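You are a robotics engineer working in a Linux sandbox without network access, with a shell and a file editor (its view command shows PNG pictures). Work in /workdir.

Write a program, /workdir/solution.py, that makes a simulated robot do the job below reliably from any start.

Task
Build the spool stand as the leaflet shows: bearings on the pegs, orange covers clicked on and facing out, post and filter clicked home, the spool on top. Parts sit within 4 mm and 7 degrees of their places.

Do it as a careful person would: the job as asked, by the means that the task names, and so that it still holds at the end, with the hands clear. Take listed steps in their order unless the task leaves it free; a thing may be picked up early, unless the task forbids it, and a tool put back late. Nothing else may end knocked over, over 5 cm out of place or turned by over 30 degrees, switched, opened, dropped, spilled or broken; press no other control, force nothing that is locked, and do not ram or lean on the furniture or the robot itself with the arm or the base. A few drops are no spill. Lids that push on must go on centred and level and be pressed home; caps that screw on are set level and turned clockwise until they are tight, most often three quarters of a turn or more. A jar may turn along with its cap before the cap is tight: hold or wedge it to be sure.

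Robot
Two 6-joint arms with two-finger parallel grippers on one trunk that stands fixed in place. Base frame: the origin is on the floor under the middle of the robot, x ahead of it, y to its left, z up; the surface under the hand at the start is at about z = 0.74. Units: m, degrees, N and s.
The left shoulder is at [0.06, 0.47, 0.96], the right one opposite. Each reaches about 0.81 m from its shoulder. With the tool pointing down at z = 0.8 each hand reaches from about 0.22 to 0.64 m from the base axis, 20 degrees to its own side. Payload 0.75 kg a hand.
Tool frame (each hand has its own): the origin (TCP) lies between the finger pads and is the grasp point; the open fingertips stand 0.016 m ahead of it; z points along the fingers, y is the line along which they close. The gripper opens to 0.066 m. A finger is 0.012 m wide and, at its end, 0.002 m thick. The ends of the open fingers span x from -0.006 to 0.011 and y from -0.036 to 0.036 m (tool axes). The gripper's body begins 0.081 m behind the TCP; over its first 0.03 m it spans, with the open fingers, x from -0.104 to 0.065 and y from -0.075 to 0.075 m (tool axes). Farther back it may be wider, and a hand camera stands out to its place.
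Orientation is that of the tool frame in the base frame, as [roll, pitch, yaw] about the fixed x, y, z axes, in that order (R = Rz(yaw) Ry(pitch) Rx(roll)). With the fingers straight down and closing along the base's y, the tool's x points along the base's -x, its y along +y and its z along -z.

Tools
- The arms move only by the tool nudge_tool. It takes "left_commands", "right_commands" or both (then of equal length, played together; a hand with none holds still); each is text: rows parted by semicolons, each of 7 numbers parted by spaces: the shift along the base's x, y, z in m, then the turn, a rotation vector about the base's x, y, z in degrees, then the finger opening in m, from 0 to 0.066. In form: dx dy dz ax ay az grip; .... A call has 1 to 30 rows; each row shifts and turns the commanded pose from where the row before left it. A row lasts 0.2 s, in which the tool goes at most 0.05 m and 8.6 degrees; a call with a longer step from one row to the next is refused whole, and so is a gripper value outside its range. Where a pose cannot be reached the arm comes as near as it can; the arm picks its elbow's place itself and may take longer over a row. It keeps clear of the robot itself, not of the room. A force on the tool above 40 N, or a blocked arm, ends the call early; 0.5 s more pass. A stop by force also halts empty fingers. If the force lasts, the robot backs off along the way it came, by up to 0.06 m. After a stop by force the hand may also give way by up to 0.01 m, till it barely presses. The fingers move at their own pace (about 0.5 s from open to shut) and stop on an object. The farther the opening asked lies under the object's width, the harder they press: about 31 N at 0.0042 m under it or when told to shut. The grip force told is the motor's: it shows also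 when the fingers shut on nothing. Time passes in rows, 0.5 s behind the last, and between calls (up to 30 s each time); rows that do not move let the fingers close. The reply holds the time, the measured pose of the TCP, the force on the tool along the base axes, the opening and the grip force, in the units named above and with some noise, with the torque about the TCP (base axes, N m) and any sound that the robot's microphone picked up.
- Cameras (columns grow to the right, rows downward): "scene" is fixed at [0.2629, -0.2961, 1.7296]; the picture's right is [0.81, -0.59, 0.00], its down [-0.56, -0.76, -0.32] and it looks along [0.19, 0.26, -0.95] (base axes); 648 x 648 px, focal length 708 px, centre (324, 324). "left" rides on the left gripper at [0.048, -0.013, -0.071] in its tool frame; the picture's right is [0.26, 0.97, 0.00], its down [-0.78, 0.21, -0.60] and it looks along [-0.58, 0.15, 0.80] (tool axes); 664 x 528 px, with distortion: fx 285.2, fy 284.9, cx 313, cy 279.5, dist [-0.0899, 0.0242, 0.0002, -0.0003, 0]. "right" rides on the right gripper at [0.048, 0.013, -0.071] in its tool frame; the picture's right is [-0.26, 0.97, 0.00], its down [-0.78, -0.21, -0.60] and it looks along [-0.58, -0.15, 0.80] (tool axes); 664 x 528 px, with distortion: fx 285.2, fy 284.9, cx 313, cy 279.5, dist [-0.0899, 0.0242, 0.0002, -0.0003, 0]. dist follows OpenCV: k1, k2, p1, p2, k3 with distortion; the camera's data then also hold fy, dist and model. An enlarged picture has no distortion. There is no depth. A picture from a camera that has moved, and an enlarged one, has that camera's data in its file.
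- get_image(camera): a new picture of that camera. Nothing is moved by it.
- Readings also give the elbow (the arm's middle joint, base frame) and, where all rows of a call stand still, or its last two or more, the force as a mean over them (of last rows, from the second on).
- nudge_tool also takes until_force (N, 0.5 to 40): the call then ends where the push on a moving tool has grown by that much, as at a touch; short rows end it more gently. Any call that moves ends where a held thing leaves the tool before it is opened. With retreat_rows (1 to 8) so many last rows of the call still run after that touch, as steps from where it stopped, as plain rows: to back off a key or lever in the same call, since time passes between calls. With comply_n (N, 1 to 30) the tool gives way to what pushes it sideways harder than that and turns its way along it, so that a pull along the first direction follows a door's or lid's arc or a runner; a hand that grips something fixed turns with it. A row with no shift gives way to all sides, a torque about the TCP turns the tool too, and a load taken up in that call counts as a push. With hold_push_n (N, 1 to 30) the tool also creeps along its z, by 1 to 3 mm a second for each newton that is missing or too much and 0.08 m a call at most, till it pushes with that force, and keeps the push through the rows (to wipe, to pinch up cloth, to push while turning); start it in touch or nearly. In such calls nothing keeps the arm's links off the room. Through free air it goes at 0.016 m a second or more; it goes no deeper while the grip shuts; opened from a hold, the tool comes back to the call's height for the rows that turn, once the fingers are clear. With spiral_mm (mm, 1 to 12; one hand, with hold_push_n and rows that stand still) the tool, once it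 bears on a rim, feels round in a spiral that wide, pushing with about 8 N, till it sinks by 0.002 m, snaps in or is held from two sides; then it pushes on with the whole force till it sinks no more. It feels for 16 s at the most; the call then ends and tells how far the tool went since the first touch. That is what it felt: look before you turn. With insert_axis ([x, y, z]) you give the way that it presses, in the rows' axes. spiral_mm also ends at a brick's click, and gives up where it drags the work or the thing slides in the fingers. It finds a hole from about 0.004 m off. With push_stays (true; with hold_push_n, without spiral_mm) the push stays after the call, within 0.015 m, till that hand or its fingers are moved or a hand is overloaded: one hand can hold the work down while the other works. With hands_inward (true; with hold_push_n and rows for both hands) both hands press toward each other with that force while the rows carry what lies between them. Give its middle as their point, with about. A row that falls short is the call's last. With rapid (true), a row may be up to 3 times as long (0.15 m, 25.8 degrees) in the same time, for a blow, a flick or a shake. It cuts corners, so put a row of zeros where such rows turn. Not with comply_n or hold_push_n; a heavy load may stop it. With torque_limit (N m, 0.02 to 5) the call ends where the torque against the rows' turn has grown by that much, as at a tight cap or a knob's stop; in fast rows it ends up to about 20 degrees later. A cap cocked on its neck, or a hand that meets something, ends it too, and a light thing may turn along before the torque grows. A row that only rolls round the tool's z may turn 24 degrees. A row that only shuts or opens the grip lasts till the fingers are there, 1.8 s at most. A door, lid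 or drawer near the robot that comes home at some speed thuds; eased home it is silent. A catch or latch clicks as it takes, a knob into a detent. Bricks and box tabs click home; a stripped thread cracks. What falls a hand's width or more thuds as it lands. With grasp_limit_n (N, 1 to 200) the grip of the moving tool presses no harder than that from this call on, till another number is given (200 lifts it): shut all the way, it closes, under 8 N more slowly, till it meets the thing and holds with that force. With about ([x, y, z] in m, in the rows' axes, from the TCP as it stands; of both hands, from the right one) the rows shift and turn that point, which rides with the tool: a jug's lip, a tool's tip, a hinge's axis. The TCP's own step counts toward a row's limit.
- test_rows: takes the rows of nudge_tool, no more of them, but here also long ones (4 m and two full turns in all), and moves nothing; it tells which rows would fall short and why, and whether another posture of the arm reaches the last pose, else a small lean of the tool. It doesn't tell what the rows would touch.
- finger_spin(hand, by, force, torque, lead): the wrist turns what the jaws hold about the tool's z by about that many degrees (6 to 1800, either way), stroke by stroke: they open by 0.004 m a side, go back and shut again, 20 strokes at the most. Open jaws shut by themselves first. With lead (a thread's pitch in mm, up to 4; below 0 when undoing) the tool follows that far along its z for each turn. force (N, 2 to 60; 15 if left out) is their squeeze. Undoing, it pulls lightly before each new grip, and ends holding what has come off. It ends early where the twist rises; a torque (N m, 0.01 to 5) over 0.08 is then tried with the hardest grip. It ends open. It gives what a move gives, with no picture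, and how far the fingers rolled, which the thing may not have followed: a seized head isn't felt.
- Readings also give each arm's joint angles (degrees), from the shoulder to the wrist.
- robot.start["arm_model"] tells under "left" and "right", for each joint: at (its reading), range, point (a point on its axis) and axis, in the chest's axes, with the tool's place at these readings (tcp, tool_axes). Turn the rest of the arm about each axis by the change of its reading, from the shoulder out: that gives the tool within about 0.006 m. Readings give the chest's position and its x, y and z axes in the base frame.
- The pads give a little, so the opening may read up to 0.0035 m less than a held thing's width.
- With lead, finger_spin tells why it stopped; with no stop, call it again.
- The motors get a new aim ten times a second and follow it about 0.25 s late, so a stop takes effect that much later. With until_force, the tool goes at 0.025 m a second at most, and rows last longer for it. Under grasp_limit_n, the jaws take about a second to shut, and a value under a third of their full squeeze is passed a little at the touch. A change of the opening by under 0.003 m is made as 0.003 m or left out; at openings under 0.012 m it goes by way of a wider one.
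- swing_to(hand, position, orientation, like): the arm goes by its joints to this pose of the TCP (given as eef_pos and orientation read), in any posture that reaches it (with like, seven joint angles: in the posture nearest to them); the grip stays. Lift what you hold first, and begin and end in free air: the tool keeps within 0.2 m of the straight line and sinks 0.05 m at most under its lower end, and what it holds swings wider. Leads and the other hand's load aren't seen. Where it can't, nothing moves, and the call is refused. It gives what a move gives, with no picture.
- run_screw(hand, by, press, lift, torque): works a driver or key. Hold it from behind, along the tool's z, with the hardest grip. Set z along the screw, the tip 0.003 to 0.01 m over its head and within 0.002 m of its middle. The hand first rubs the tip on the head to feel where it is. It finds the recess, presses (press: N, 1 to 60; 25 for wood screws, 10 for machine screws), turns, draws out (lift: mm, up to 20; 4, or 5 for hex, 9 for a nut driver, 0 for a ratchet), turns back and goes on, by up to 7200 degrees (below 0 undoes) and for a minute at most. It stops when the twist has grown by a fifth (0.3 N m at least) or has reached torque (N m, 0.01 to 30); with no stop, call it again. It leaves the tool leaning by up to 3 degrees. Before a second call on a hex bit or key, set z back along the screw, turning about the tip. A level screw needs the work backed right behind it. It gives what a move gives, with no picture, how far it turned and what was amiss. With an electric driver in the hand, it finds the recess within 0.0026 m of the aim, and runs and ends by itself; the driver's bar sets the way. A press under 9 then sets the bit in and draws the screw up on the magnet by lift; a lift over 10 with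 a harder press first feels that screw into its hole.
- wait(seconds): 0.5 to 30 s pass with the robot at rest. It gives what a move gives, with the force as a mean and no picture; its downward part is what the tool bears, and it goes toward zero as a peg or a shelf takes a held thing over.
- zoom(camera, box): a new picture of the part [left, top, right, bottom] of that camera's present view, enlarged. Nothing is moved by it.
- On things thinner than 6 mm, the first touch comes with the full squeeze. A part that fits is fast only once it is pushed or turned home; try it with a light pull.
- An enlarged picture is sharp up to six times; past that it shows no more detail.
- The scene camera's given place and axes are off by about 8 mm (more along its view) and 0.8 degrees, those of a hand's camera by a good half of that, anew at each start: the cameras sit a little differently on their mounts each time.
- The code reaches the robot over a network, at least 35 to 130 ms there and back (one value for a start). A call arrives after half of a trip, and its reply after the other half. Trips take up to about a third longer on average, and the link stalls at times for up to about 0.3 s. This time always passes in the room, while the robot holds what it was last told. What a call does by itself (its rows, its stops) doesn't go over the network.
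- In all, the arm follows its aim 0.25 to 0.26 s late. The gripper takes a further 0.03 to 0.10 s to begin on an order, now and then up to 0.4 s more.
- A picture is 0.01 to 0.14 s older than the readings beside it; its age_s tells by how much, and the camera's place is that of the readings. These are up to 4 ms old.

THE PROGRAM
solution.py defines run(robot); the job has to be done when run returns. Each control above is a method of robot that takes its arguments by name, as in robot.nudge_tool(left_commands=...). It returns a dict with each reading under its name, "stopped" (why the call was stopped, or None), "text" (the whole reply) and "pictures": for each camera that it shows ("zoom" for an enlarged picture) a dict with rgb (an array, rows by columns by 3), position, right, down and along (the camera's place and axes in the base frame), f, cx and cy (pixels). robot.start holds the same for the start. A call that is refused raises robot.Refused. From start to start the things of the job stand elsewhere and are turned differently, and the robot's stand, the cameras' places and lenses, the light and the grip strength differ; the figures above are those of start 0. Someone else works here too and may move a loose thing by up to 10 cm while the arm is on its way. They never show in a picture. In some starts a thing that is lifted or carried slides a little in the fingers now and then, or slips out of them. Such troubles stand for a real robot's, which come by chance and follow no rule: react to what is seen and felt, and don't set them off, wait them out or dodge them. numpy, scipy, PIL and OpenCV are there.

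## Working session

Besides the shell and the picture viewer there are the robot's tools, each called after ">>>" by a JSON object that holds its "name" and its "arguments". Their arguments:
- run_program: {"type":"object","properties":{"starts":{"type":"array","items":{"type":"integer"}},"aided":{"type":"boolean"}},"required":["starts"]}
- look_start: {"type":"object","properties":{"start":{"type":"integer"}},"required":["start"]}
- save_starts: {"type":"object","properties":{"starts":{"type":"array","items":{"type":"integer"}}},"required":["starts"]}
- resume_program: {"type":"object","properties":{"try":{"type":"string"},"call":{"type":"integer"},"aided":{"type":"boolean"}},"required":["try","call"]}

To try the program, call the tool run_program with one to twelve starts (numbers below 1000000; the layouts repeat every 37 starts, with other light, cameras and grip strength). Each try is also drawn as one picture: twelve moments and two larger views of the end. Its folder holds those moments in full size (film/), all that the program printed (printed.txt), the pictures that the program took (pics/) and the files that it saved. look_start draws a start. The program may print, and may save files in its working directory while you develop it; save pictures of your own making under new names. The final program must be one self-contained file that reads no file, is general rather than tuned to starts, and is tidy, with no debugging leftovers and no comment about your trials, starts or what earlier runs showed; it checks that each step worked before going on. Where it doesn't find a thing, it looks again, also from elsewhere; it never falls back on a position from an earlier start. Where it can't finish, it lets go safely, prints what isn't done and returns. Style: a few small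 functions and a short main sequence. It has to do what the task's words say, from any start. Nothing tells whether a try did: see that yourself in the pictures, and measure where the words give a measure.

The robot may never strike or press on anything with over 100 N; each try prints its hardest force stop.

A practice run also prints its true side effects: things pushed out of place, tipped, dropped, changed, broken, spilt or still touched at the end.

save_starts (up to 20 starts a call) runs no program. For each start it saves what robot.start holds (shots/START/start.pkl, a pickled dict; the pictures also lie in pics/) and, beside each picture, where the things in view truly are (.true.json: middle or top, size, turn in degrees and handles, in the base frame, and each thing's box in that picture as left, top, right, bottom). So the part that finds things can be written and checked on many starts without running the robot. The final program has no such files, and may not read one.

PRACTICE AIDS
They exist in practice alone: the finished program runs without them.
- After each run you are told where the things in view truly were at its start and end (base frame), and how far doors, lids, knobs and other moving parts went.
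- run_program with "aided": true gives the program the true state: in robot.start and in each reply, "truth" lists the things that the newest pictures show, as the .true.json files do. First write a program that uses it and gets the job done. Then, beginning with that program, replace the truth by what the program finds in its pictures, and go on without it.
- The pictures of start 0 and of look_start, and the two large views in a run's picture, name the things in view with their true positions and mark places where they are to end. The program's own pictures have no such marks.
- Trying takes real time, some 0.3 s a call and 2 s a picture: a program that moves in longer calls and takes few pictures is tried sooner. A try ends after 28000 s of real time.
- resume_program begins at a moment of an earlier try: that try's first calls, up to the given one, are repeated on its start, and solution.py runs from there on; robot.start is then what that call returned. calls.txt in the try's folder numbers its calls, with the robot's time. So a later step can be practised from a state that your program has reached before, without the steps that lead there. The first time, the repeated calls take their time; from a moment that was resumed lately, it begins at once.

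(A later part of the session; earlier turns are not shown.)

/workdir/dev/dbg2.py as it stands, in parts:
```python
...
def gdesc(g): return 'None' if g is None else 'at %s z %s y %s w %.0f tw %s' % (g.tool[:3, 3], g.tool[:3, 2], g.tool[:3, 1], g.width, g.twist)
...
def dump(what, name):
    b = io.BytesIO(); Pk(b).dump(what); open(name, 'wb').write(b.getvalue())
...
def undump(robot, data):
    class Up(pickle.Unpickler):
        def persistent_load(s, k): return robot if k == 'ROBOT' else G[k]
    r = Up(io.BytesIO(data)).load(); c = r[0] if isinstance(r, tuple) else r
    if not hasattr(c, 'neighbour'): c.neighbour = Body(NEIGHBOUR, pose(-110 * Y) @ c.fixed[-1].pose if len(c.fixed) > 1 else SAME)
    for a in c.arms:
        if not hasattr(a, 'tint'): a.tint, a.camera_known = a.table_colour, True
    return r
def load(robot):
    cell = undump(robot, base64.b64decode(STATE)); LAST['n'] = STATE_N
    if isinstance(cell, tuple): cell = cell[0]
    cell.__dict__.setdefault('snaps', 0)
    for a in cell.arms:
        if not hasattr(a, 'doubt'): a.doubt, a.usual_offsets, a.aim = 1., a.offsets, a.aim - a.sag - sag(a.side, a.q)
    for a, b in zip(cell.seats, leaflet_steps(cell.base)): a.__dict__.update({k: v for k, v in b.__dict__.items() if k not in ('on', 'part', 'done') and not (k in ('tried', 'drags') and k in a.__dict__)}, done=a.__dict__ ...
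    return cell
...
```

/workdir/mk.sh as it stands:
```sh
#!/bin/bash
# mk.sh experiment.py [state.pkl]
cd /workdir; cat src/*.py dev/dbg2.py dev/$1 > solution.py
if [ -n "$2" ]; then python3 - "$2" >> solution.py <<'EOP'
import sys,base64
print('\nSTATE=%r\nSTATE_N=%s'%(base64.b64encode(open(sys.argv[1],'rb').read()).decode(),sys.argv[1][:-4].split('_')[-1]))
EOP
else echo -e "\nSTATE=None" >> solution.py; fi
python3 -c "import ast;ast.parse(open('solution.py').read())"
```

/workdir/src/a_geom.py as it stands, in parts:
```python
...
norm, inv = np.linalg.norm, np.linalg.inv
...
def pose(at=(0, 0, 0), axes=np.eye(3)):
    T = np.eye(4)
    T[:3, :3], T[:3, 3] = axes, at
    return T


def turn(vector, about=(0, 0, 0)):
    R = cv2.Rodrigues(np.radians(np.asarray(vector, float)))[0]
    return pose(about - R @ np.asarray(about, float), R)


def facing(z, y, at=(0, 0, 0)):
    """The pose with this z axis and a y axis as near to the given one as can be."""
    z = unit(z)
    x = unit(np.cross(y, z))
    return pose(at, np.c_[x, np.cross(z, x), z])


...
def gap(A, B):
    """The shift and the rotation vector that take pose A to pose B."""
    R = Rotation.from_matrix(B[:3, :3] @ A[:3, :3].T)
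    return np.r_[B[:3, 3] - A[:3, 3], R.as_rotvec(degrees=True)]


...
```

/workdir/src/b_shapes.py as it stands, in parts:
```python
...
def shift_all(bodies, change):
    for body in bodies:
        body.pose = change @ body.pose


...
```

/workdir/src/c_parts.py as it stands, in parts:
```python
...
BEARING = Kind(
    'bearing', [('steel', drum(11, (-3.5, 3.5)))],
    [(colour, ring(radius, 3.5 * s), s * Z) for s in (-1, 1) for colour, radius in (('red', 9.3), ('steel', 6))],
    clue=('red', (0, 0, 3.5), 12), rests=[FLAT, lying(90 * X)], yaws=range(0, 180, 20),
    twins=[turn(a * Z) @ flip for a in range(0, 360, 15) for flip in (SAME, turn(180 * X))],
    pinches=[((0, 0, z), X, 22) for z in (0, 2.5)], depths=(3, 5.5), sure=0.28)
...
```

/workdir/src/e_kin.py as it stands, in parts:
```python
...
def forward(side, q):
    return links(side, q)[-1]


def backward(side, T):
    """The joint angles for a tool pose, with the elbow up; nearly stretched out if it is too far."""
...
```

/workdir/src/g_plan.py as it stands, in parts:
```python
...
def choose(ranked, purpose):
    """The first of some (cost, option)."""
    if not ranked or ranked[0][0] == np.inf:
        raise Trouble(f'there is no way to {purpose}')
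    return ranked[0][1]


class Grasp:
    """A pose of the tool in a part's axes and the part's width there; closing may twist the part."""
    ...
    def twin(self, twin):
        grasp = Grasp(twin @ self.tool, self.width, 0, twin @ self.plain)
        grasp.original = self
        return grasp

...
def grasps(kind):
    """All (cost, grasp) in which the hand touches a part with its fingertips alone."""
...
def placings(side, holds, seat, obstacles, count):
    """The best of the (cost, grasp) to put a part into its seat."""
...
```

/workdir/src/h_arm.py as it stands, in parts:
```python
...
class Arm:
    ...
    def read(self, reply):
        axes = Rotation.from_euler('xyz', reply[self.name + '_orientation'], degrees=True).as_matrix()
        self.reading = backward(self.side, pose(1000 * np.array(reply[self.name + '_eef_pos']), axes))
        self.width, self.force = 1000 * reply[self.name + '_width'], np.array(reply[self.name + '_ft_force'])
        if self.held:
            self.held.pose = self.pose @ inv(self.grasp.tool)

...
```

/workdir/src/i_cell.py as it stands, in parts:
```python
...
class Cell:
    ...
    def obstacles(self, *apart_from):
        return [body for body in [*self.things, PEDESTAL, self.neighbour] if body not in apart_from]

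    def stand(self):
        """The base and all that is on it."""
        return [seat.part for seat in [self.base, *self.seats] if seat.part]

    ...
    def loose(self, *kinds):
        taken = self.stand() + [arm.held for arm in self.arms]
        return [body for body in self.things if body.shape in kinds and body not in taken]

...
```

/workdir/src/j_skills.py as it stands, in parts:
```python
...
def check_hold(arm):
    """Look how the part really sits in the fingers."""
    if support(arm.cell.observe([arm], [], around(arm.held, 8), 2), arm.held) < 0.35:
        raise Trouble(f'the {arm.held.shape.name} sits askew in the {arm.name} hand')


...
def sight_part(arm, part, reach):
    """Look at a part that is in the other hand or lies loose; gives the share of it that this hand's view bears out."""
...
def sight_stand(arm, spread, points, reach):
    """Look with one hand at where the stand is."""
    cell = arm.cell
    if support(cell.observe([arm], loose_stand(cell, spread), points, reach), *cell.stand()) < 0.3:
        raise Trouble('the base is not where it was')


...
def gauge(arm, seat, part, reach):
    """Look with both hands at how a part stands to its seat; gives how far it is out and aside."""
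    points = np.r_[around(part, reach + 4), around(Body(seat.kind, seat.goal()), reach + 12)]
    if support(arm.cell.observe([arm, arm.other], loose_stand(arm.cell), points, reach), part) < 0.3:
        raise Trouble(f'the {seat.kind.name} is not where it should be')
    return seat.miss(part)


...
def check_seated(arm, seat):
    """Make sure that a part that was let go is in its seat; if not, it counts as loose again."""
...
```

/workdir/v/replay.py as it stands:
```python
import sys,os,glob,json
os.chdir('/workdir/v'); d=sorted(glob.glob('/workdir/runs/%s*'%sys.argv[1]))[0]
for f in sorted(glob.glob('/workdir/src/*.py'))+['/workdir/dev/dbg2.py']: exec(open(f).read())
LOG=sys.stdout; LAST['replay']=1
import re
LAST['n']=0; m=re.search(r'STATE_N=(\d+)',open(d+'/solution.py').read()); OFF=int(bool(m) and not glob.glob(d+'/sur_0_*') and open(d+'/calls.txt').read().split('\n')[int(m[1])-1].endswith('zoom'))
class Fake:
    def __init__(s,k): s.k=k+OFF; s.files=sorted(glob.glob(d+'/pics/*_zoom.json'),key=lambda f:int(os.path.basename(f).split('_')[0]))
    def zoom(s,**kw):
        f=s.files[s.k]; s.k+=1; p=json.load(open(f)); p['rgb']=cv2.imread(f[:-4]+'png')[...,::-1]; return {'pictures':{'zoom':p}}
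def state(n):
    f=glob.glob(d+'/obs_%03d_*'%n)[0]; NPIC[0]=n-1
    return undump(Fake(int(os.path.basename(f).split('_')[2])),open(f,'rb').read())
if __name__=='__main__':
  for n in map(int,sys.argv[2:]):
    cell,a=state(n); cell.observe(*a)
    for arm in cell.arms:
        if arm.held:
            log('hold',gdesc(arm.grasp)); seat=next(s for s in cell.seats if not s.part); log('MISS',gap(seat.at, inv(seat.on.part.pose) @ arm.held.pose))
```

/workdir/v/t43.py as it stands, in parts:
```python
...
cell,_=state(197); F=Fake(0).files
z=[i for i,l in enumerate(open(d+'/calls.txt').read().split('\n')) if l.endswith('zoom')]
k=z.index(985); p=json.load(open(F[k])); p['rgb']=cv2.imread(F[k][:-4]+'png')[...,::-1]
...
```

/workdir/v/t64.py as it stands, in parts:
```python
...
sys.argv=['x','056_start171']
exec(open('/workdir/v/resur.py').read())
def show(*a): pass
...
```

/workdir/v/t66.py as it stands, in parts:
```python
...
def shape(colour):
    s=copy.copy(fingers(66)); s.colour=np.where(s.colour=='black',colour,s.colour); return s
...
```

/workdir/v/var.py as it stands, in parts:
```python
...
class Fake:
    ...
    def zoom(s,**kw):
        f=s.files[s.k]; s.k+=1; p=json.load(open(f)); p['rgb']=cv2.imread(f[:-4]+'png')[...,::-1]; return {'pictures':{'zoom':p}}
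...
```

```bash
cd /workdir && python3 - <<'EOF'
import cv2,glob,numpy as np
fs=sorted(glob.glob('runs/059_start30/pics/*zoom.png'),key=lambda f:int(f.split('/')[-1].split('_')[0]))
fs=[f for f in fs if 645<int(f.split('/')[-1].split('_')[0])<=663]
print(fs)
ims=[cv2.imread(f) for f in fs][-8:]
ims=[cv2.resize(i,(400,int(400*i.shape[0]/i.shape[1]))) for i in ims]; h=max(len(i) for i in ims)
ims=[np.pad(i,((0,h-len(i)),(0,0),(0,0))) for i in ims]
cv2.imwrite('v/a.png',np.vstack([np.hstack(ims[0::2]),np.hstack(ims[1::2])]))
EOF
```

```text
['runs/059_start30/pics/648_zoom.png', 'runs/059_start30/pics/656_zoom.png', 'runs/059_start30/pics/660_zoom.png']Traceback (most recent call last):
  File "<stdin>", line 8, in <module>
    return _nx.concatenate(arrs, 0, dtype=dtype, casting=casting)
           ~~~~~~~~~~~~~~~^^^^^^^^^^^^^^^^^^^^^^^^^^^^^^^^^^^^^^^
ValueError: all the input array dimensions except for the concatenation axis must match exactly, but along dimension 1, the array at index 0 has size 800 and the array at index 1 has size 400
```

View /workdir/v/a.png

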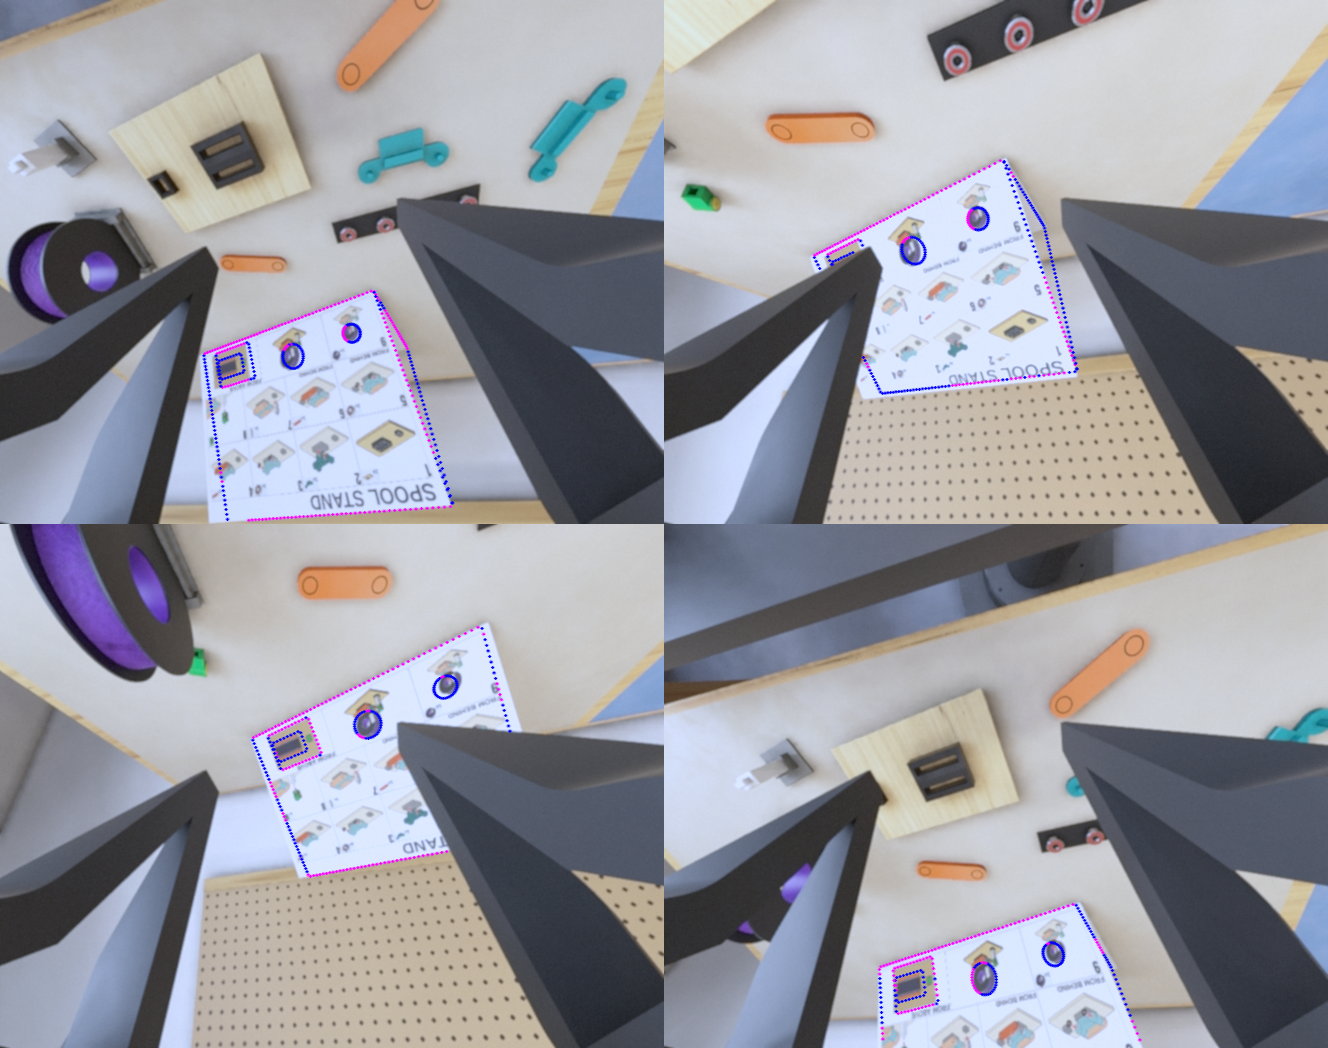

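```bash
cd /workdir && cat > pz.py <<'EOF'
import cv2,glob,sys,numpy as np
d='runs/'+sys.argv[1]; calls=[int(l.split()[0]) for l in open(d+'/calls.txt') if l.split()[-1]=='zoom']
fs=sorted(glob.glob(d+'/pics/*zoom.png'),key=lambda f:int(f.split('/')[-1].split('_')[0]))
print(len(fs),len(calls))
sel=[(c,f) for c,f in zip(calls,fs) if int(sys.argv[2])<=c<=int(sys.argv[3])]; print([c for c,_ in sel])
W=int(sys.argv[4]) if len(sys.argv)>4 else 400
ims=[cv2.putText(cv2.resize(i,(W,int(W*i.shape[0]/i.shape[1]))),str(c),(5,20),0,.7,(0,255,255),2) for c,f in sel for i in [cv2.imread(f)]]; h=max(len(i) for i in ims)
ims=[np.pad(i,((0,h-len(i)),(0,0),(0,0))) for i in ims]; ims+=[0*ims[0]]*(len(ims)%2)
cv2.imwrite('v/a.png',np.vstack([np.hstack(ims[0::2]),np.hstack(ims[1::2])]))
EOF
python3 pz.py 059_start30 648 662 420
```

```text
435 435
[649, 650, 653, 654, 657, 658, 661, 662]
```

View /workdir/v/a.png

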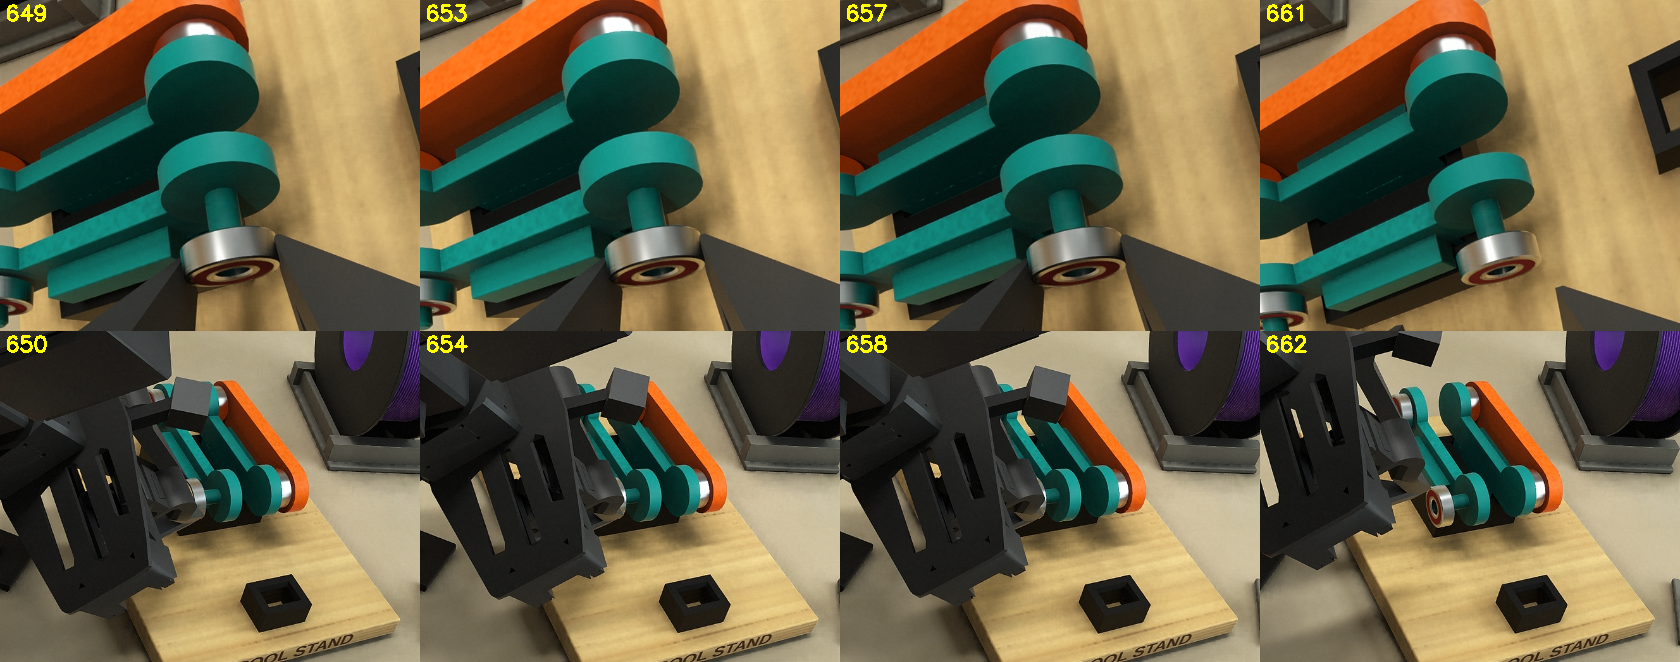

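```bash
cd /workdir && echo "MAXT[0] = 3" > dev/m18.py && ./mk.sh m18.py
```

```text
(no output)
```

>>> {"name": "run_program", "arguments": {"starts": [30,67]}}

```text
start 30: the program ran to its end; ended at 1400 s after 948 calls; force stops 0; side effects: none; picture: runs/060_start30/film.png
truly, at the start (base frame, m): stand base middle [0.402, -0.228, 0.756], turned -85.0 degrees; roller frame middle [0.592, -0.097, 0.75], turned 101.0 degrees; ball bearing middle [0.499, 0.02, 0.755], turned -128.0 degrees; ball bearing middle [0.467, -0.021, 0.755], turned -128.0 degrees; roller frame middle [0.486, 0.106, 0.75], turned 164.0 degrees; ball bearing middle [0.435, -0.062, 0.755], turned -128.0 degrees; ball bearing middle [0.404, -0.104, 0.755], turned -128.0 degrees; small spool middle [0.499, -0.38, 0.817], turned -9.0 degrees; frame cover middle [0.289, -0.057, 0.744], turned -152.0 degrees; frame cover middle [0.4, 0.257, 0.744], turned -103.0 degrees; guide post middle [0.312, -0.358, 0.78], turned -117.0 degrees; dust filter middle [0.362, -0.513, 0.751], turned -130.0 degrees; post holder middle [0.312, -0.358, 0.749], turned -117.0 degrees; bearing rack middle [0.451, -0.042, 0.748], turned -128.0 degrees; spool chock middle [0.499, -0.38, 0.75], turned -99.0 degrees; leaflet middle [0.768, -0.225, 0.873], turned -83.0 degrees
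truly, at the end (base frame, m): stand base middle [0.402, -0.231, 0.756], turned -87.0 degrees; roller frame middle [0.424, -0.209, 0.779], turned -177.0 degrees; ball bearing middle [0.384, -0.21, 0.789], turned -175.0 degrees; ball bearing middle [0.464, -0.205, 0.789], turned 1.0 degrees; roller frame middle [0.426, -0.25, 0.779], turned 3.0 degrees; ball bearing middle [0.386, -0.254, 0.789], turned -3.0 degrees; small spool middle [0.425, -0.229, 0.859], turned 178.0 degrees; frame cover middle [0.427, -0.26, 0.788], turned 3.0 degrees; frame cover middle [0.423, -0.199, 0.788], turned 3.0 degrees; guide post middle [0.329, -0.235, 0.79], turned -86.0 degrees; dust filter middle [0.329, -0.235, 0.831], turned -87.0 degrees; post holder middle [0.313, -0.357, 0.749], turned -117.0 degrees; red tape gun middle [0.414, 0.449, 0.769], turned 10.0 degrees; spool chock middle [0.499, -0.38, 0.75], turned -99.0 degrees; brown carton right bottom flap middle [0.288, 0.655, 0.744], turned to -0.0 degrees (shut 90.0, open 0.0); brown carton right wall middle [0.37, 0.655, 0.744], turned to 2.0 degrees (shut 90.0, open 0.0)
truly, parts that move: brown carton right bottom flap turns from 90 (shut) to 0 (open) degrees: -0 at the start, -0 to -0 on the way, -0 at the end; brown carton right wall turns from 90 (shut) to 0 (open) degrees: 2 at the start, 2 to 2 on the way, 2 at the end
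The spool stand is built.

start 67: the program ran to its end; ended at 1357 s after 917 calls; force stops 0; side effects: none; picture: runs/060_start67/film.png
truly, at the start (base frame, m): stand base middle [0.402, -0.228, 0.756], turned -85.0 degrees; roller frame middle [0.592, -0.097, 0.75], turned 101.0 degrees; ball bearing middle [0.499, 0.02, 0.755], turned -128.0 degrees; ball bearing middle [0.467, -0.021, 0.755], turned -128.0 degrees; roller frame middle [0.486, 0.106, 0.75], turned 164.0 degrees; ball bearing middle [0.435, -0.062, 0.755], turned -128.0 degrees; ball bearing middle [0.404, -0.104, 0.755], turned -128.0 degrees; small spool middle [0.499, -0.38, 0.817], turned -9.0 degrees; frame cover middle [0.289, -0.057, 0.744], turned -152.0 degrees; frame cover middle [0.4, 0.257, 0.744], turned -103.0 degrees; guide post middle [0.312, -0.358, 0.78], turned -117.0 degrees; dust filter middle [0.362, -0.513, 0.751], turned -130.0 degrees; spool chock middle [0.499, -0.38, 0.75], turned -99.0 degrees; bearing rack middle [0.451, -0.042, 0.748], turned -128.0 degrees; post holder middle [0.312, -0.358, 0.749], turned -117.0 degrees; leaflet middle [0.768, -0.225, 0.873], turned -83.0 degrees
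truly, at the end (base frame, m): stand base middle [0.402, -0.23, 0.756], turned -85.0 degrees; roller frame middle [0.422, -0.207, 0.779], turned -175.0 degrees; ball bearing middle [0.382, -0.209, 0.789], turned 5.0 degrees; ball bearing middle [0.462, -0.202, 0.789], turned 10.0 degrees; roller frame middle [0.425, -0.248, 0.779], turned 5.0 degrees; ball bearing middle [0.465, -0.247, 0.789], turned -170.0 degrees; ball bearing middle [0.386, -0.253, 0.789], turned 6.0 degrees; small spool middle [0.424, -0.228, 0.859], turned -4.0 degrees; frame cover middle [0.426, -0.259, 0.788], turned 5.0 degrees; frame cover middle [0.421, -0.197, 0.788], turned 5.0 degrees; guide post middle [0.328, -0.236, 0.79], turned -84.0 degrees; dust filter middle [0.328, -0.236, 0.831], turned -85.0 degrees; post holder middle [0.311, -0.359, 0.749], turned -117.0 degrees; red tape gun middle [0.414, 0.449, 0.769], turned 10.0 degrees; spool chock middle [0.499, -0.38, 0.75], turned -99.0 degrees; brown carton right bottom flap middle [0.288, 0.655, 0.744], turned to -0.0 degrees (shut 90.0, open 0.0)
truly, parts that move: brown carton right wall turns from 90 (shut) to 0 (open) degrees: 2 at the start, 2 to 2 on the way, 2 at the end; brown carton right bottom flap turns from 90 (shut) to 0 (open) degrees: -0 at the start, -0 to -0 on the way, -0 at the end; brown carton back bottom flap turns from 90 (shut) to 0 (open) degrees: 0 at the start, 0 to 0 on the way, 0 at the end
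The spool stand is built.
```

```bash
cd /workdir && cat v/resur.py; ls runs/060_start30/state_*; grep -n "DONE\|route" runs/060_start30/log.txt | cut -c1-200 | sed -n 1,30p; awk '$1>585 && $1<664' runs/059_start30/calls.txt | awk '{printf "%s:%s ", $1,substr($4,1,1)} END{print ""}'
```

```text
# resur.py RUN k : replay the k-th survey of a run
import sys
sys.argv, args = sys.argv[:2], sys.argv[2:]
exec(open('/workdir/v/replay.py').read().replace("__name__=='__main__'", 'False'))
def save(*a): pass
def survey_state(k):
    f = sorted(glob.glob(d + '/sur_*'), key=lambda f: int(f.split('_')[-1][:-4]))[k]
    fake = Fake(int(os.path.basename(f).split('_')[1])); cell, reads = undump(fake, open(f, 'rb').read())
    views = [cell.arm(s).view(fake.zoom()['pictures']['zoom'], r) for s, r in reads]
    return cell, views
wrap(None, 'confirm', lambda r, views, body, *a: sys._getframe(2).f_code.co_name in ('survey', 'follow_stand') and log('confirm', body.shape.name, '%.2f' % r, body.middle))
def redo(k):
    cell, views = survey_state(k); cell.park = lambda arm: None
    cell.look_round = lambda arm, posts: [v for v in views if v.arm is arm]
    cell.survey(); return cell, views
if args and args[0].isdigit():
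    for k in args:
        cell, views = redo(int(k))
        for n, v in enumerate(views): cv2.imwrite('f%03d.jpg' % n, overlay(v, [Edges(v, b, cell.things).scan(2) for b in cell.things if Edges(v, b, cell.things).count])[..., ::-1])
runs/060_start30/state_done0_127.pkl
runs/060_start30/state_done10_945.pkl
runs/060_start30/state_done1_230.pkl
runs/060_start30/state_done2_335.pkl
runs/060_start30/state_done3_446.pkl
runs/060_start30/state_done4_537.pkl
runs/060_start30/state_done5_627.pkl
runs/060_start30/state_done6_704.pkl
runs/060_start30/state_done7_786.pkl
runs/060_start30/state_done8_846.pkl
runs/060_start30/state_done9_899.pkl
runs/060_start30/state_held0_82.pkl
runs/060_start30/state_held10_914.pkl
runs/060_start30/state_held1_190.pkl
runs/060_start30/state_held2_267.pkl
runs/060_start30/state_held3_370.pkl
runs/060_start30/state_held4_486.pkl
runs/060_start30/state_held5_569.pkl
runs/060_start30/state_held6_644.pkl
runs/060_start30/state_held7_738.pkl
runs/060_start30/state_held8_800.pkl
runs/060_start30/state_held9_861.pkl
runs/060_start30/state_in0_123.pkl
runs/060_start30/state_in10_941.pkl
runs/060_start30/state_in1_226.pkl
runs/060_start30/state_in2_295.pkl
runs/060_start30/state_in3_398.pkl
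runs/060_start30/state_in4_519.pkl
runs/060_start30/state_in5_598.pkl
runs/060_start30/state_in6_667.pkl
runs/060_start30/state_in7_767.pkl
runs/060_start30/state_in8_834.pkl
runs/060_start30/state_in9_887.pkl
runs/060_start30/state_survey_47.pkl
69:  47    58 route frame 6.1 -1 at [  0.  -31.4  19.1] z [ 0.   0.3 -1. ] y [1. 0. 0.] w 50 tw 0 => at [3.6 5.  7.6] z [-0. -1.  0.] y [ 0.  0. -1.] w 15 tw 0
85:  60    58 route frame 3.7 -1 at [  0.1 -32.   19.2] z [ 0.   0.3 -1. ] y [ 1. -0. -0.] w 50 tw 0 => at [3.6 5.  7.6] z [-0. -1.  0.] y [ 0.  0. -1.] w 15 tw 0
102:  82    60 route frame 0.8 1 at [4.3 4.9 7.3] z [ 0. -1.  0.] y [ 0. -0. -1.] w 15 tw 0 => None
139: 127    66 DONE 0 frame
140: 127    67 route frame 9.6 1 at [-40.4   0.2  20.9] z [ 0.2 -0.1 -1. ] y [ 0.4  0.9 -0. ] w 28 tw 0 => at [  6.9 -33.1   3.5] z [-0.9  0.5  0. ] y [ 0.  0. -1.] w 7 tw 0
156: 149    68 route frame 6.4 1 at [-40.6   0.3  18.2] z [ 0.2 -0.1 -1. ] y [0.4 0.9 0. ] w 28 tw 0 => at [  6.9 -33.1   3.5] z [-0.9  0.5  0. ] y [ 0.  0. -1.] w 7 tw 0
173: 169    69 route frame 3.6 -1 at [  7.7 -33.5   3.5] z [-0.9  0.5 -0. ] y [ 0. -0. -1.] w 7 tw 0 => at [-3.6  5.   7.6] z [-0. -1.  0.] y [0. 0. 1.] w 15 tw 0
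190: 190    71 route frame 0.4 1 at [-4.5  5.6  7.8] z [-0. -1.  0.] y [-0.  0.  1.] w 15 tw 0 => None
220: 230    76 DONE 1 frame
221: 230    84 route bearing 7.2 -1 at [ 2.9  1.7 15.6] z [-0.4 -0.2 -0.9] y [ 0.5 -0.9  0. ] w 22 tw 0 => at [-3.5 13.  -2.4] z [ 0.2 -0.9  0.3] y [1.  0.3 0. ] w 22 tw 0
237: 244    86 route bearing 5.4 -1 at [ 2.2  1.3 15.2] z [-0.4 -0.3 -0.9] y [ 0.5 -0.9 -0. ] w 22 tw 0 => at [-3.5 13.  -2.4] z [ 0.2 -0.9  0.3] y [1.  0.3 0. ] w 22 tw 0
254: 267    87 route bearing 1.8 1 at [-3.4 13.1 -2.8] z [ 0.3 -0.9  0.2] y [ 1.   0.3 -0. ] w 22 tw 0 => None
315: 335    95 DONE 2 bearing
316: 335   101 route bearing 6.8 -1 at [-0.9  3.3 15.6] z [ 0.1 -0.5 -0.9] y [1.  0.3 0. ] w 22 tw 0 => at [-13.   -0.    1.1] z [ 1.  0. -0.] y [-0.  1.  0.] w 22 tw 0
332: 349   103 route bearing 5.1 -1 at [-1.   3.6 16.2] z [ 0.1 -0.5 -0.9] y [1.  0.3 0. ] w 22 tw 0 => at [-13.   -0.    1.1] z [ 1.  0. -0.] y [-0.  1.  0.] w 22 tw 0
349: 370   104 route bearing 0.9 1 at [-13.1   0.2   0.3] z [ 1.  0. -0.] y [-0.  1.  0.] w 22 tw 0 => None
417: 446   113 DONE 3 bearing
418: 446   115 route cover 6.2 -1 at [38.6  0.  21. ] z [ 0.  0. -1.] y [0. 1. 0.] w 28 tw 0 => at [ -3.6 -22.    4.5] z [0. 1. 0.] y [ 0.  0. -1.] w 9 tw 0
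434: 468   116 route cover 4.1 -1 at [38.7  0.  21.4] z [ 0.  0. -1.] y [-0.  1.  0.] w 28 tw 0 => at [ -3.6 -22.    4.5] z [0. 1. 0.] y [ 0.  0. -1.] w 9 tw 0
451: 486   117 route cover 0.6 1 at [ -3.1 -22.3   4.4] z [-0.  1.  0.] y [ 0.  0. -1.] w 9 tw 0 => None
495: 537   126 DONE 4 cover
496: 537   132 route bearing 6.5 -1 at [-0.9  3.3 15.6] z [ 0.1 -0.5 -0.9] y [1.  0.3 0. ] w 22 tw 0 => at [-13.5  -0.    2.6] z [1.  0.  0.3] y [-0.  1.  0.] w 22 tw 0
512: 552   133 route bearing 4.8 -1 at [-0.8  3.1 16.2] z [ 0.1 -0.5 -0.9] y [ 1.   0.3 -0. ] w 22 tw 0 => at [-13.5  -0.    2.6] z [1.  0.  0.3] y [-0.  1.  0.] w 22 tw 0
529: 569   135 route bearing 1.4 1 at [-13.2   0.1   3. ] z [1.  0.  0.2] y [-0.  1. -0.] w 22 tw 0 => None
583: 627   143 DONE 5 bearing
584: 627   148 route bearing 5.7 1 at [-3.3 -5.8 14.2] z [ 0.4  0.6 -0.7] y [-0.9  0.5  0. ] w 22 tw 0 => None
599: 644   149 route bearing 2.1 1 at [-3.  -5.4 13.4] z [ 0.3  0.6 -0.7] y [-0.9  0.5  0. ] w 22 tw 0 => None
653: 704   156 DONE 6 bearing
654: 704   157 route cover 5.3 -1 at [-38.6   0.   21. ] z [-0.  0. -1.] y [-0. -1.  0.] w 28 tw 0 => at [-3.6 22.   4.5] z [-0. -1.  0.] y [0. 0. 1.] w 9 tw 0
670: 720   158 route cover 4.1 -1 at [-38.4   0.1  22. ] z [-0. -0. -1.] y [-0. -1.  0.] w 28 tw 0 => at [-3.6 22.   4.5] z [-0. -1.  0.] y [0. 0. 1.] w 9 tw 0
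586:n 587:n 588:n 589:n 590:n 591:n 592:n 593:z 594:n 595:n 596:n 597:n 598:n 599:n 600:z 601:n 602:n 603:n 604:n 605:n 606:n 607:n 608:z 609:n 610:n 611:n 612:z 613:n 614:n 615:n 616:n 617:z 618:n 619:n 620:n 621:n 622:z 623:n 624:z 625:z 626:n 627:n 628:n 629:z 630:z 631:z 632:n 633:z 634:z 635:n 636:n 637:n 638:n 639:n 640:n 641:z 642:z 643:n 644:n 645:z 646:z 647:n 648:n 649:z 650:z 651:n 652:n 653:z 654:z 655:n 656:n 657:z 658:z 659:n 660:n 661:z 662:z 663:n 
```

```bash
cd /workdir && cat v/replay.py; python3 pz.py 059_start30 600 646 280; sed -n 599,640p runs/060_start30/log.txt | cut -c1-230; cat runs/059_start30/pics/660_zoom.json
```

```text
import sys,os,glob,json
os.chdir('/workdir/v'); d=sorted(glob.glob('/workdir/runs/%s*'%sys.argv[1]))[0]
for f in sorted(glob.glob('/workdir/src/*.py'))+['/workdir/dev/dbg2.py']: exec(open(f).read())
LOG=sys.stdout; LAST['replay']=1
import re
LAST['n']=0; m=re.search(r'STATE_N=(\d+)',open(d+'/solution.py').read()); OFF=int(bool(m) and not glob.glob(d+'/sur_0_*') and open(d+'/calls.txt').read().split('\n')[int(m[1])-1].endswith('zoom'))
class Fake:
    def __init__(s,k): s.k=k+OFF; s.files=sorted(glob.glob(d+'/pics/*_zoom.json'),key=lambda f:int(os.path.basename(f).split('_')[0]))
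    def zoom(s,**kw):
        f=s.files[s.k]; s.k+=1; p=json.load(open(f)); p['rgb']=cv2.imread(f[:-4]+'png')[...,::-1]; return {'pictures':{'zoom':p}}
def state(n):
    f=glob.glob(d+'/obs_%03d_*'%n)[0]; NPIC[0]=n-1
    return undump(Fake(int(os.path.basename(f).split('_')[2])),open(f,'rb').read())
if __name__=='__main__':
  for n in map(int,sys.argv[2:]):
    cell,a=state(n); cell.observe(*a)
    for arm in cell.arms:
        if arm.held:
            log('hold',gdesc(arm.grasp)); seat=next(s for s in cell.seats if not s.part); log('MISS',gap(seat.at, inv(seat.on.part.pose) @ arm.held.pose))
435 435
[600, 608, 612, 617, 622, 624, 625, 629, 630, 631, 633, 634, 641, 642, 645, 646]
 644   149 route bearing 2.1 1 at [-3.  -5.4 13.4] z [ 0.3  0.6 -0.7] y [-0.9  0.5  0. ] w 22 tw 0 => None
 645   149  travel right [ 380.2 -179.3  839.7] miss [ 1.  -4.1 -1.7 -0.1 -0.5 -0.3] q [ 57.  45.  76. -34.  94. -20.]
 647   149   fit f153  bas 0.96 fra 0.96 fra 0.88 bea 0.61 bea 0.71 cov 0.93 bea 0.43 bea 0.67 fra[-0.1 0.2 1.  1.8 0.  0. ] fra[ 0.4 -0.1 0.9 1.7 0.5 -0. ] bea[ 0.1 -0. -0.1 0.2 1.7 -0.2]
 648   150  travel left [458.6 103.  961.2] miss [-0.8  0.2  0.6 -0.  -0.1 -0.2] q [ 22.  41.  94. 107.  86.  41.]
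 649   150  slide right [ 379.6 -181.8  794.3] miss [ 0.5 -2.2  1.7 -0.2  0.2 -0.3] F [0.1 1.8 3.6]
 650   150   fit f154  bas 0.94 fra 0.93 fra 0.86 cov 0.84 bea 0.74 fra[0.2 0.4 0.3 2.2 0.2 0.4] fra[ 0.4 0.1 1.1 1.7 -0.  0.2] L[-0.5 0.  0.8 0.1 -0.3 0. ]
 652   151   fit f155  bas 0.94 fra 0.98 fra 0.84 bea 0.50 bea 0.07 cov 0.91 bea 0.66 bea 0.89 fin 0.62 fra[0.1 0.1 1.1 2.1 0.1 0.2] fra[ 0.4 -0.1 0.7 1.6 0.3 0. ] bea[ 0.4 0. -0.6 0.4 -1.3 -0.4]
 652   151 MISS [-0.5  1.4 17.1 -0.9  0.5  0.2] tilt 91 92
 658   151  settle right None miss [ 0.1  0.3 -0.3  0.8  0.5 -0.2] F [-1.4 -3.5 -0.6]
 660   152   fit f156  bas 0.93 fra 0.98 fra 0.84 bea 0.65 bea 0.00 cov 0.90 bea 0.71 bea 0.85 fin 0.62 fra[0.1 0.1 1.1 2.1 0.1 0.1] fra[ 0.3 -0.1 0.7 1.6 0.3 0. ]
 660   152 MISS [-0.1  0.1 14.5 -1.1 -0.1  0.4] tilt 91 92
 661   152  settle right None miss [ 0.3  0.1 -0.3  1.1  0.8 -0.8] F [-1.8 -2.6 -0.3]
 663   153   fit f157  bas 0.92 fra 0.98 fra 0.83 bea 0.60 bea 0.00 cov 0.89 bea 0.74 bea 0.86 fin 0.62 fra[0.1 0.1 1.1 2.1 0.1 0.1] fra[ 0.3 -0.1 0.5 1.4 0.3 0. ]
 663   153 MISS [-0.2 -0.4 12.3 -0.9 -0.7  0.8] tilt 90 91
 665   153  settle right None miss [ 0.2  1.1  1.1  0.2  1.  -0.4] F [ 4.8  7.1 -1.8]
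 667   153   fit f158  bas 0.92 fra 0.98 fra 0.86 bea 0.65 bea 0.00 cov 0.89 bea 0.70 bea 0.84 fin 0.69 fra[0. 0.1 1.1 2.1 0.1 0.1] fra[-0.1 -0. -0.4 -0.8 0.7 0.6]
 667   153 MISS [-0.2 -0.4 12.1  1.9 -0.8  0.4] tilt 91 89
 668   153  grip right 30 30.7 F [ 2.3  3.7 -1.2]
 669   153  slide right [ 371.9 -158.9  825.9] miss [-0.9  0.5 -1.2 -0.2 -0.   0.1] F [ -7.6 -12.2   3.5]
 671   154   fit f159  bas 0.90 fra 0.98 fra 0.93 bea 0.65 bea 0.09 cov 0.92 bea 0.65 bea 0.95 fin 0.77 fra[-0.1 0.3 1.1 2.1 -0.  0. ] fra[ 0.3 0.  1.2 2.4 -0.1 0.1]
 671   154 MISS [-0.1 -0.4 12.1  2.3 -0.8  0.5] tilt 95 92
 672   154  travel left [ 290.  400. 1040.] miss [-0.5 -0.9 -1.4 -0.4 -0.   0.3] q [ 18. -24. 118.  -1.  83.  18.]
 673   154  travel right [ 386.3 -209.6  847.1] miss [-0.1 -0.5 -0.7 -0.2  0.1  0.3] q [ 39.  23. 100.  -2.  58.  37.]
 674   155   fit f160  bas 0.85 fra 0.84 fra 0.85 bea 0.81 bea 0.56 cov 0.87 bea 0.65 bea 0.84 fra[-0.1 0.5 1.1 2.1 -0.2 -0.3] fra[ 0.1 0.1 1.2 1.8 -0. -0.1]
 675   155  slide right [ 386.4 -211.1  823.2] miss [-1.  -0.4  0.1 -0.   0.1 -0.2] F [2.  1.3 4.5]
 676   155   fit f161  bas 0.94 fra 0.84 fra 0.84 bea 0.78 bea 0.48 cov 0.88 bea 0.68 bea 0.86 fra[-0.1 0.5 1.2 2.5 -0.2 -0.4] fra[-0. -0.  1.  1.9 0.1 -0.1]
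 677   155  slide right [ 386.6 -211.6  812. ] miss [ 0.2 -0.7  0.2  0.1 -0.  -0.1] F [0.6 1.9 4.7]
 678   155  slide right [ 386.6 -211.9  801. ] miss [ 0.4 -0.4 -0.3  0.1 -0.1  0.1] F [ 0.  -0.5  4.5]
 678   155  settle right None miss [ 0.4 -0.4 -0.3  0.1 -0.1  0.1] F [ 0.  -0.5  4.5]
 679   155  grip right 0 19.5 F [ 0.5 -0.2  6.4]
 680   155  grip right 33.5 33.5 F [-3.1 -2.7  3.6]
 681   155  slide right [ 386.9 -212.6  810.5] miss [ 0.5  2.   1.2  0.3 -0.1 -0.2] F [ 4.9  3.6 -6.7]
 682   156   fit f162  bas 0.93 fra 0.81 fra 0.76 bea 0.76 bea 0.62 cov 0.86 bea 0.50 bea 0.86 fra[-0.2 0.5 1.  2.3 -0.1 -0.3] fra[-0.6 -0.1 0.9 3.6 0.2 -0.3]
 683   156  slide right [ 376.8 -214.1  811.5] miss [-0.  -0.1  1.5 -0.   0.   0.2] F [ 8.5  6.9 -5.3]
 684   156  slide right [ 376.9 -214.5  804.6] miss [-0.8 -1.8 -1.6 -0.6  0.5 -0.1] F [-0.9 -0.5  4.1]
 687   156  settle right None miss [1.3 0.7 0.8 0.2 0.3 0.1] F [-2.7 -2.4  1.7]
 688   156  grip right 0 18.3 F [-1.1 -1.8  3.1]
 689   156  grip right 32.3 32.2 F [-1.8 -0.4  1.1]
 690   156  slide right [ 378.3 -212.7  812.2] miss [ 2.2  1.4 -1.2  0.2 -0.3 -0.1] F [ 0.6 -0.2 -7.5]
 691   156   fit f163  bas 0.91 fra 0.77 fra 0.78 bea 0.72 bea 0.55 cov 0.83 bea 0.55 bea 0.70 fra[-0.3 0.5 1.1 2.3 -0.1 -0.2] fra[-0.7 0.1 0.9 3.8 0.2 -0.3]
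 692   156  slide right [ 398.2 -213.3  811.9] miss [ 0.7 -0.4  0.4  0.2 -0.1 -0.2] F [-7.9 -5.8  1.7]
 693   156  slide right [ 398.2 -213.8  804.9] miss [-0.1 -0.4  0.5 -0.1  0.2  0.1] F [1.  0.7 4.2]
{"position": [0.3815, 0.0145, 0.7961], "right": [-0.0839, 0.9798, 0.1818], "down": [0.1657, -0.1661, 0.9721], "along": [0.9827, 0.1117, -0.1483], "f": 1297.4, "cx": 350.7, "cy": 503.0, "age_s": 0.022}
```

View /workdir/v/a.png

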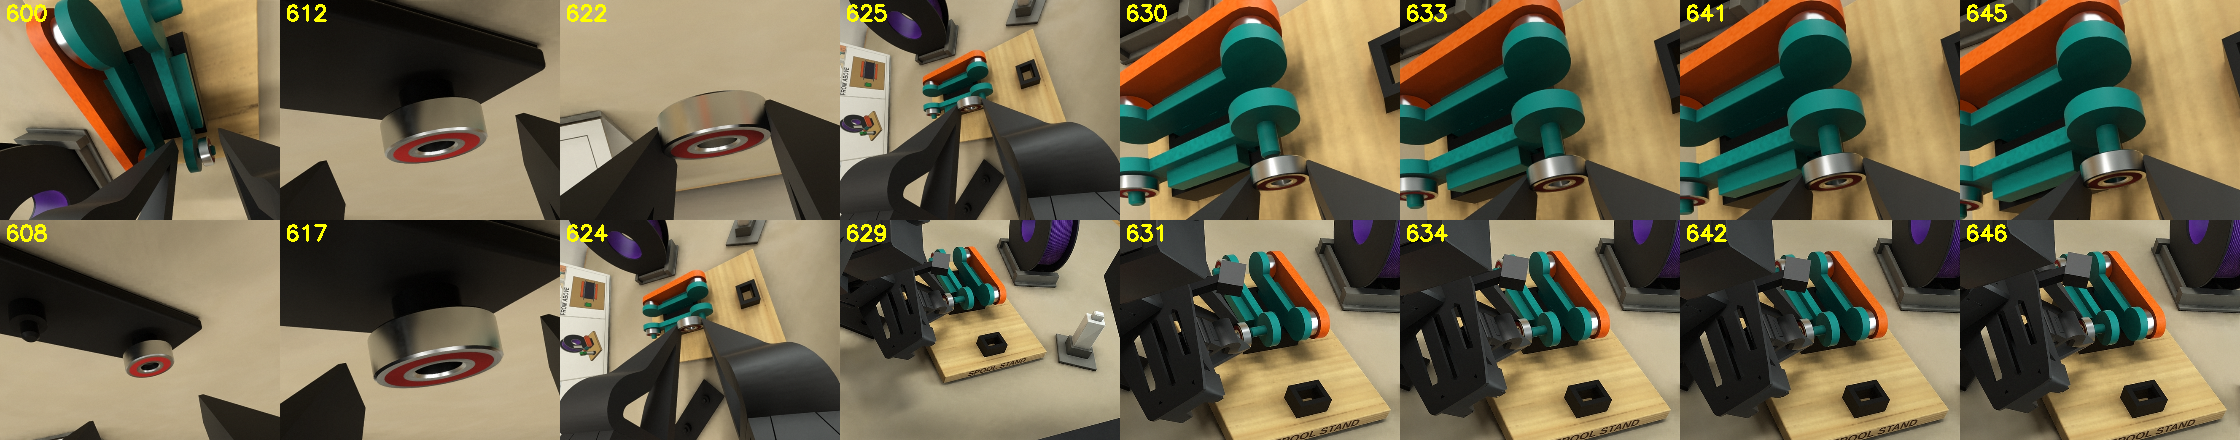

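```bash
cd /workdir && cat > v/t72.py <<'EOF'
import sys
sys.argv=['x','059_start30']
exec(open('/workdir/v/resur.py').read())
calls=[int(l.split()[0]) for l in open(d+'/calls.txt') if l.split()[-1]=='zoom']
class Fake2(Fake):
    def at(s,call,*arms):
        s.k=calls.index(call)
        for k,arm in enumerate(arms):
            p=json.load(open(s.files[s.k+k])); arm.reading=backward(arm.side,facing(p['along'],p['down'],1000*np.array(p['position']))@inv(arm.nominal))
            if arm.held: arm.held.pose=arm.pose@inv(arm.grasp.tool)
F=Fake2(0); D2='/workdir/runs/060_start30'
cell=undump(F,open(D2+'/state_done5_627.pkl','rb').read()); CELL.append(cell)
c0,reads=undump(F,open(glob.glob(D2+'/sur_0_*')[0],'rb').read())
fs=sorted(glob.glob(D2+'/pics/*_zoom.json'),key=lambda f:int(os.path.basename(f).split('_')[0]))
for k in (0,5):
    p=json.load(open(fs[k])); s,r=reads[k]; cell.arm(s).nominal=inv(forward(s,r))@facing(p['along'],p['down'],1000*np.array(p['position']))
L,R=cell.arms; seat=cell.seats[6]; part=cell.loose(BEARING)[0]
shift_all(cell.stand(),turn(2*Z,cell.base.part.middle))
for a in cell.arms: a.offsets,a.doubt=a.usual_offsets,1.
L.width=34; R.width=66
for c,r in ((608,18),(612,5),(617,2)): F.at(c,L); sight_part(L,part,r)
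own=inv(part.pose)@L.pose
g=min((g for _,g in grasps(BEARING)),key=lambda g:norm(gap(g.tool,own))); log(gdesc(g),gap(g.tool,own))
L.held,L.grasp,L.width=part,Grasp(g.tool,g.width),21
F.at(622,L); check_hold(L)
L.grasp = choose(placings(L.side,[(0, L.grasp.twin(twin)) for twin in part.shape.twins], seat, cell.obstacles(part), 1),'')
L.offsets,L.doubt=L.usual_offsets,1.
F.at(625,L); sight_stand(L,8,None,20)
F.at(630,L); F.at(629,R); sight_stand(R,.5,None,36)
for c in (630,633,641,645,649,653,657): F.at(c,L,R); gauge(L,seat,part,3+(c==630))
seat.part=part; L.held=None; L.width=30
if __name__=='__main__':
    dump(None,'x.pkl')
    F.at(661,L,R); check_seated(L,seat)
EOF
cd v; export OMP_NUM_THREADS=1 OPENBLAS_NUM_THREADS=1; python3 t72.py 2>&1 | cut -c1-260
```

```text
   0     0   fit f001  bea 0.78 bea[-6.  0.1 0.1 -0.1 -0.2 0.6] L[ 2.9 -2.5 9.2 -0.3 3.7 2.1]
   0     0   fit f002  bea 0.89 bea[ 1.7 0.3 0.1 -0.2 0.4 0.9]
   0     0   fit f003  bea 0.91
   0     1 at [-5.8  3.3  9.2] z [ 0.6 -0.4 -0.7] y [0.5 0.9 0. ] w 22 tw 0 [ 1.2  8.7 -0.9 20.6 -5.9  2.5]
   0     1   fit f004  bea 0.35 bea[-4.6 -0.2 0.1 -0.1 7.1 0.2]
   0     1 TROUBLE the bearing sits askew in the left hand < check_hold < g
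Traceback (most recent call last):
  File "/workdir/v/t72.py", line 25, in <module>
    F.at(622,L); check_hold(L)
                 ~~~~~~~~~~^^^
  File "<string>", line 55, in g
  File "<string>", line 8, in check_hold
Trouble: the bearing sits askew in the left hand
```

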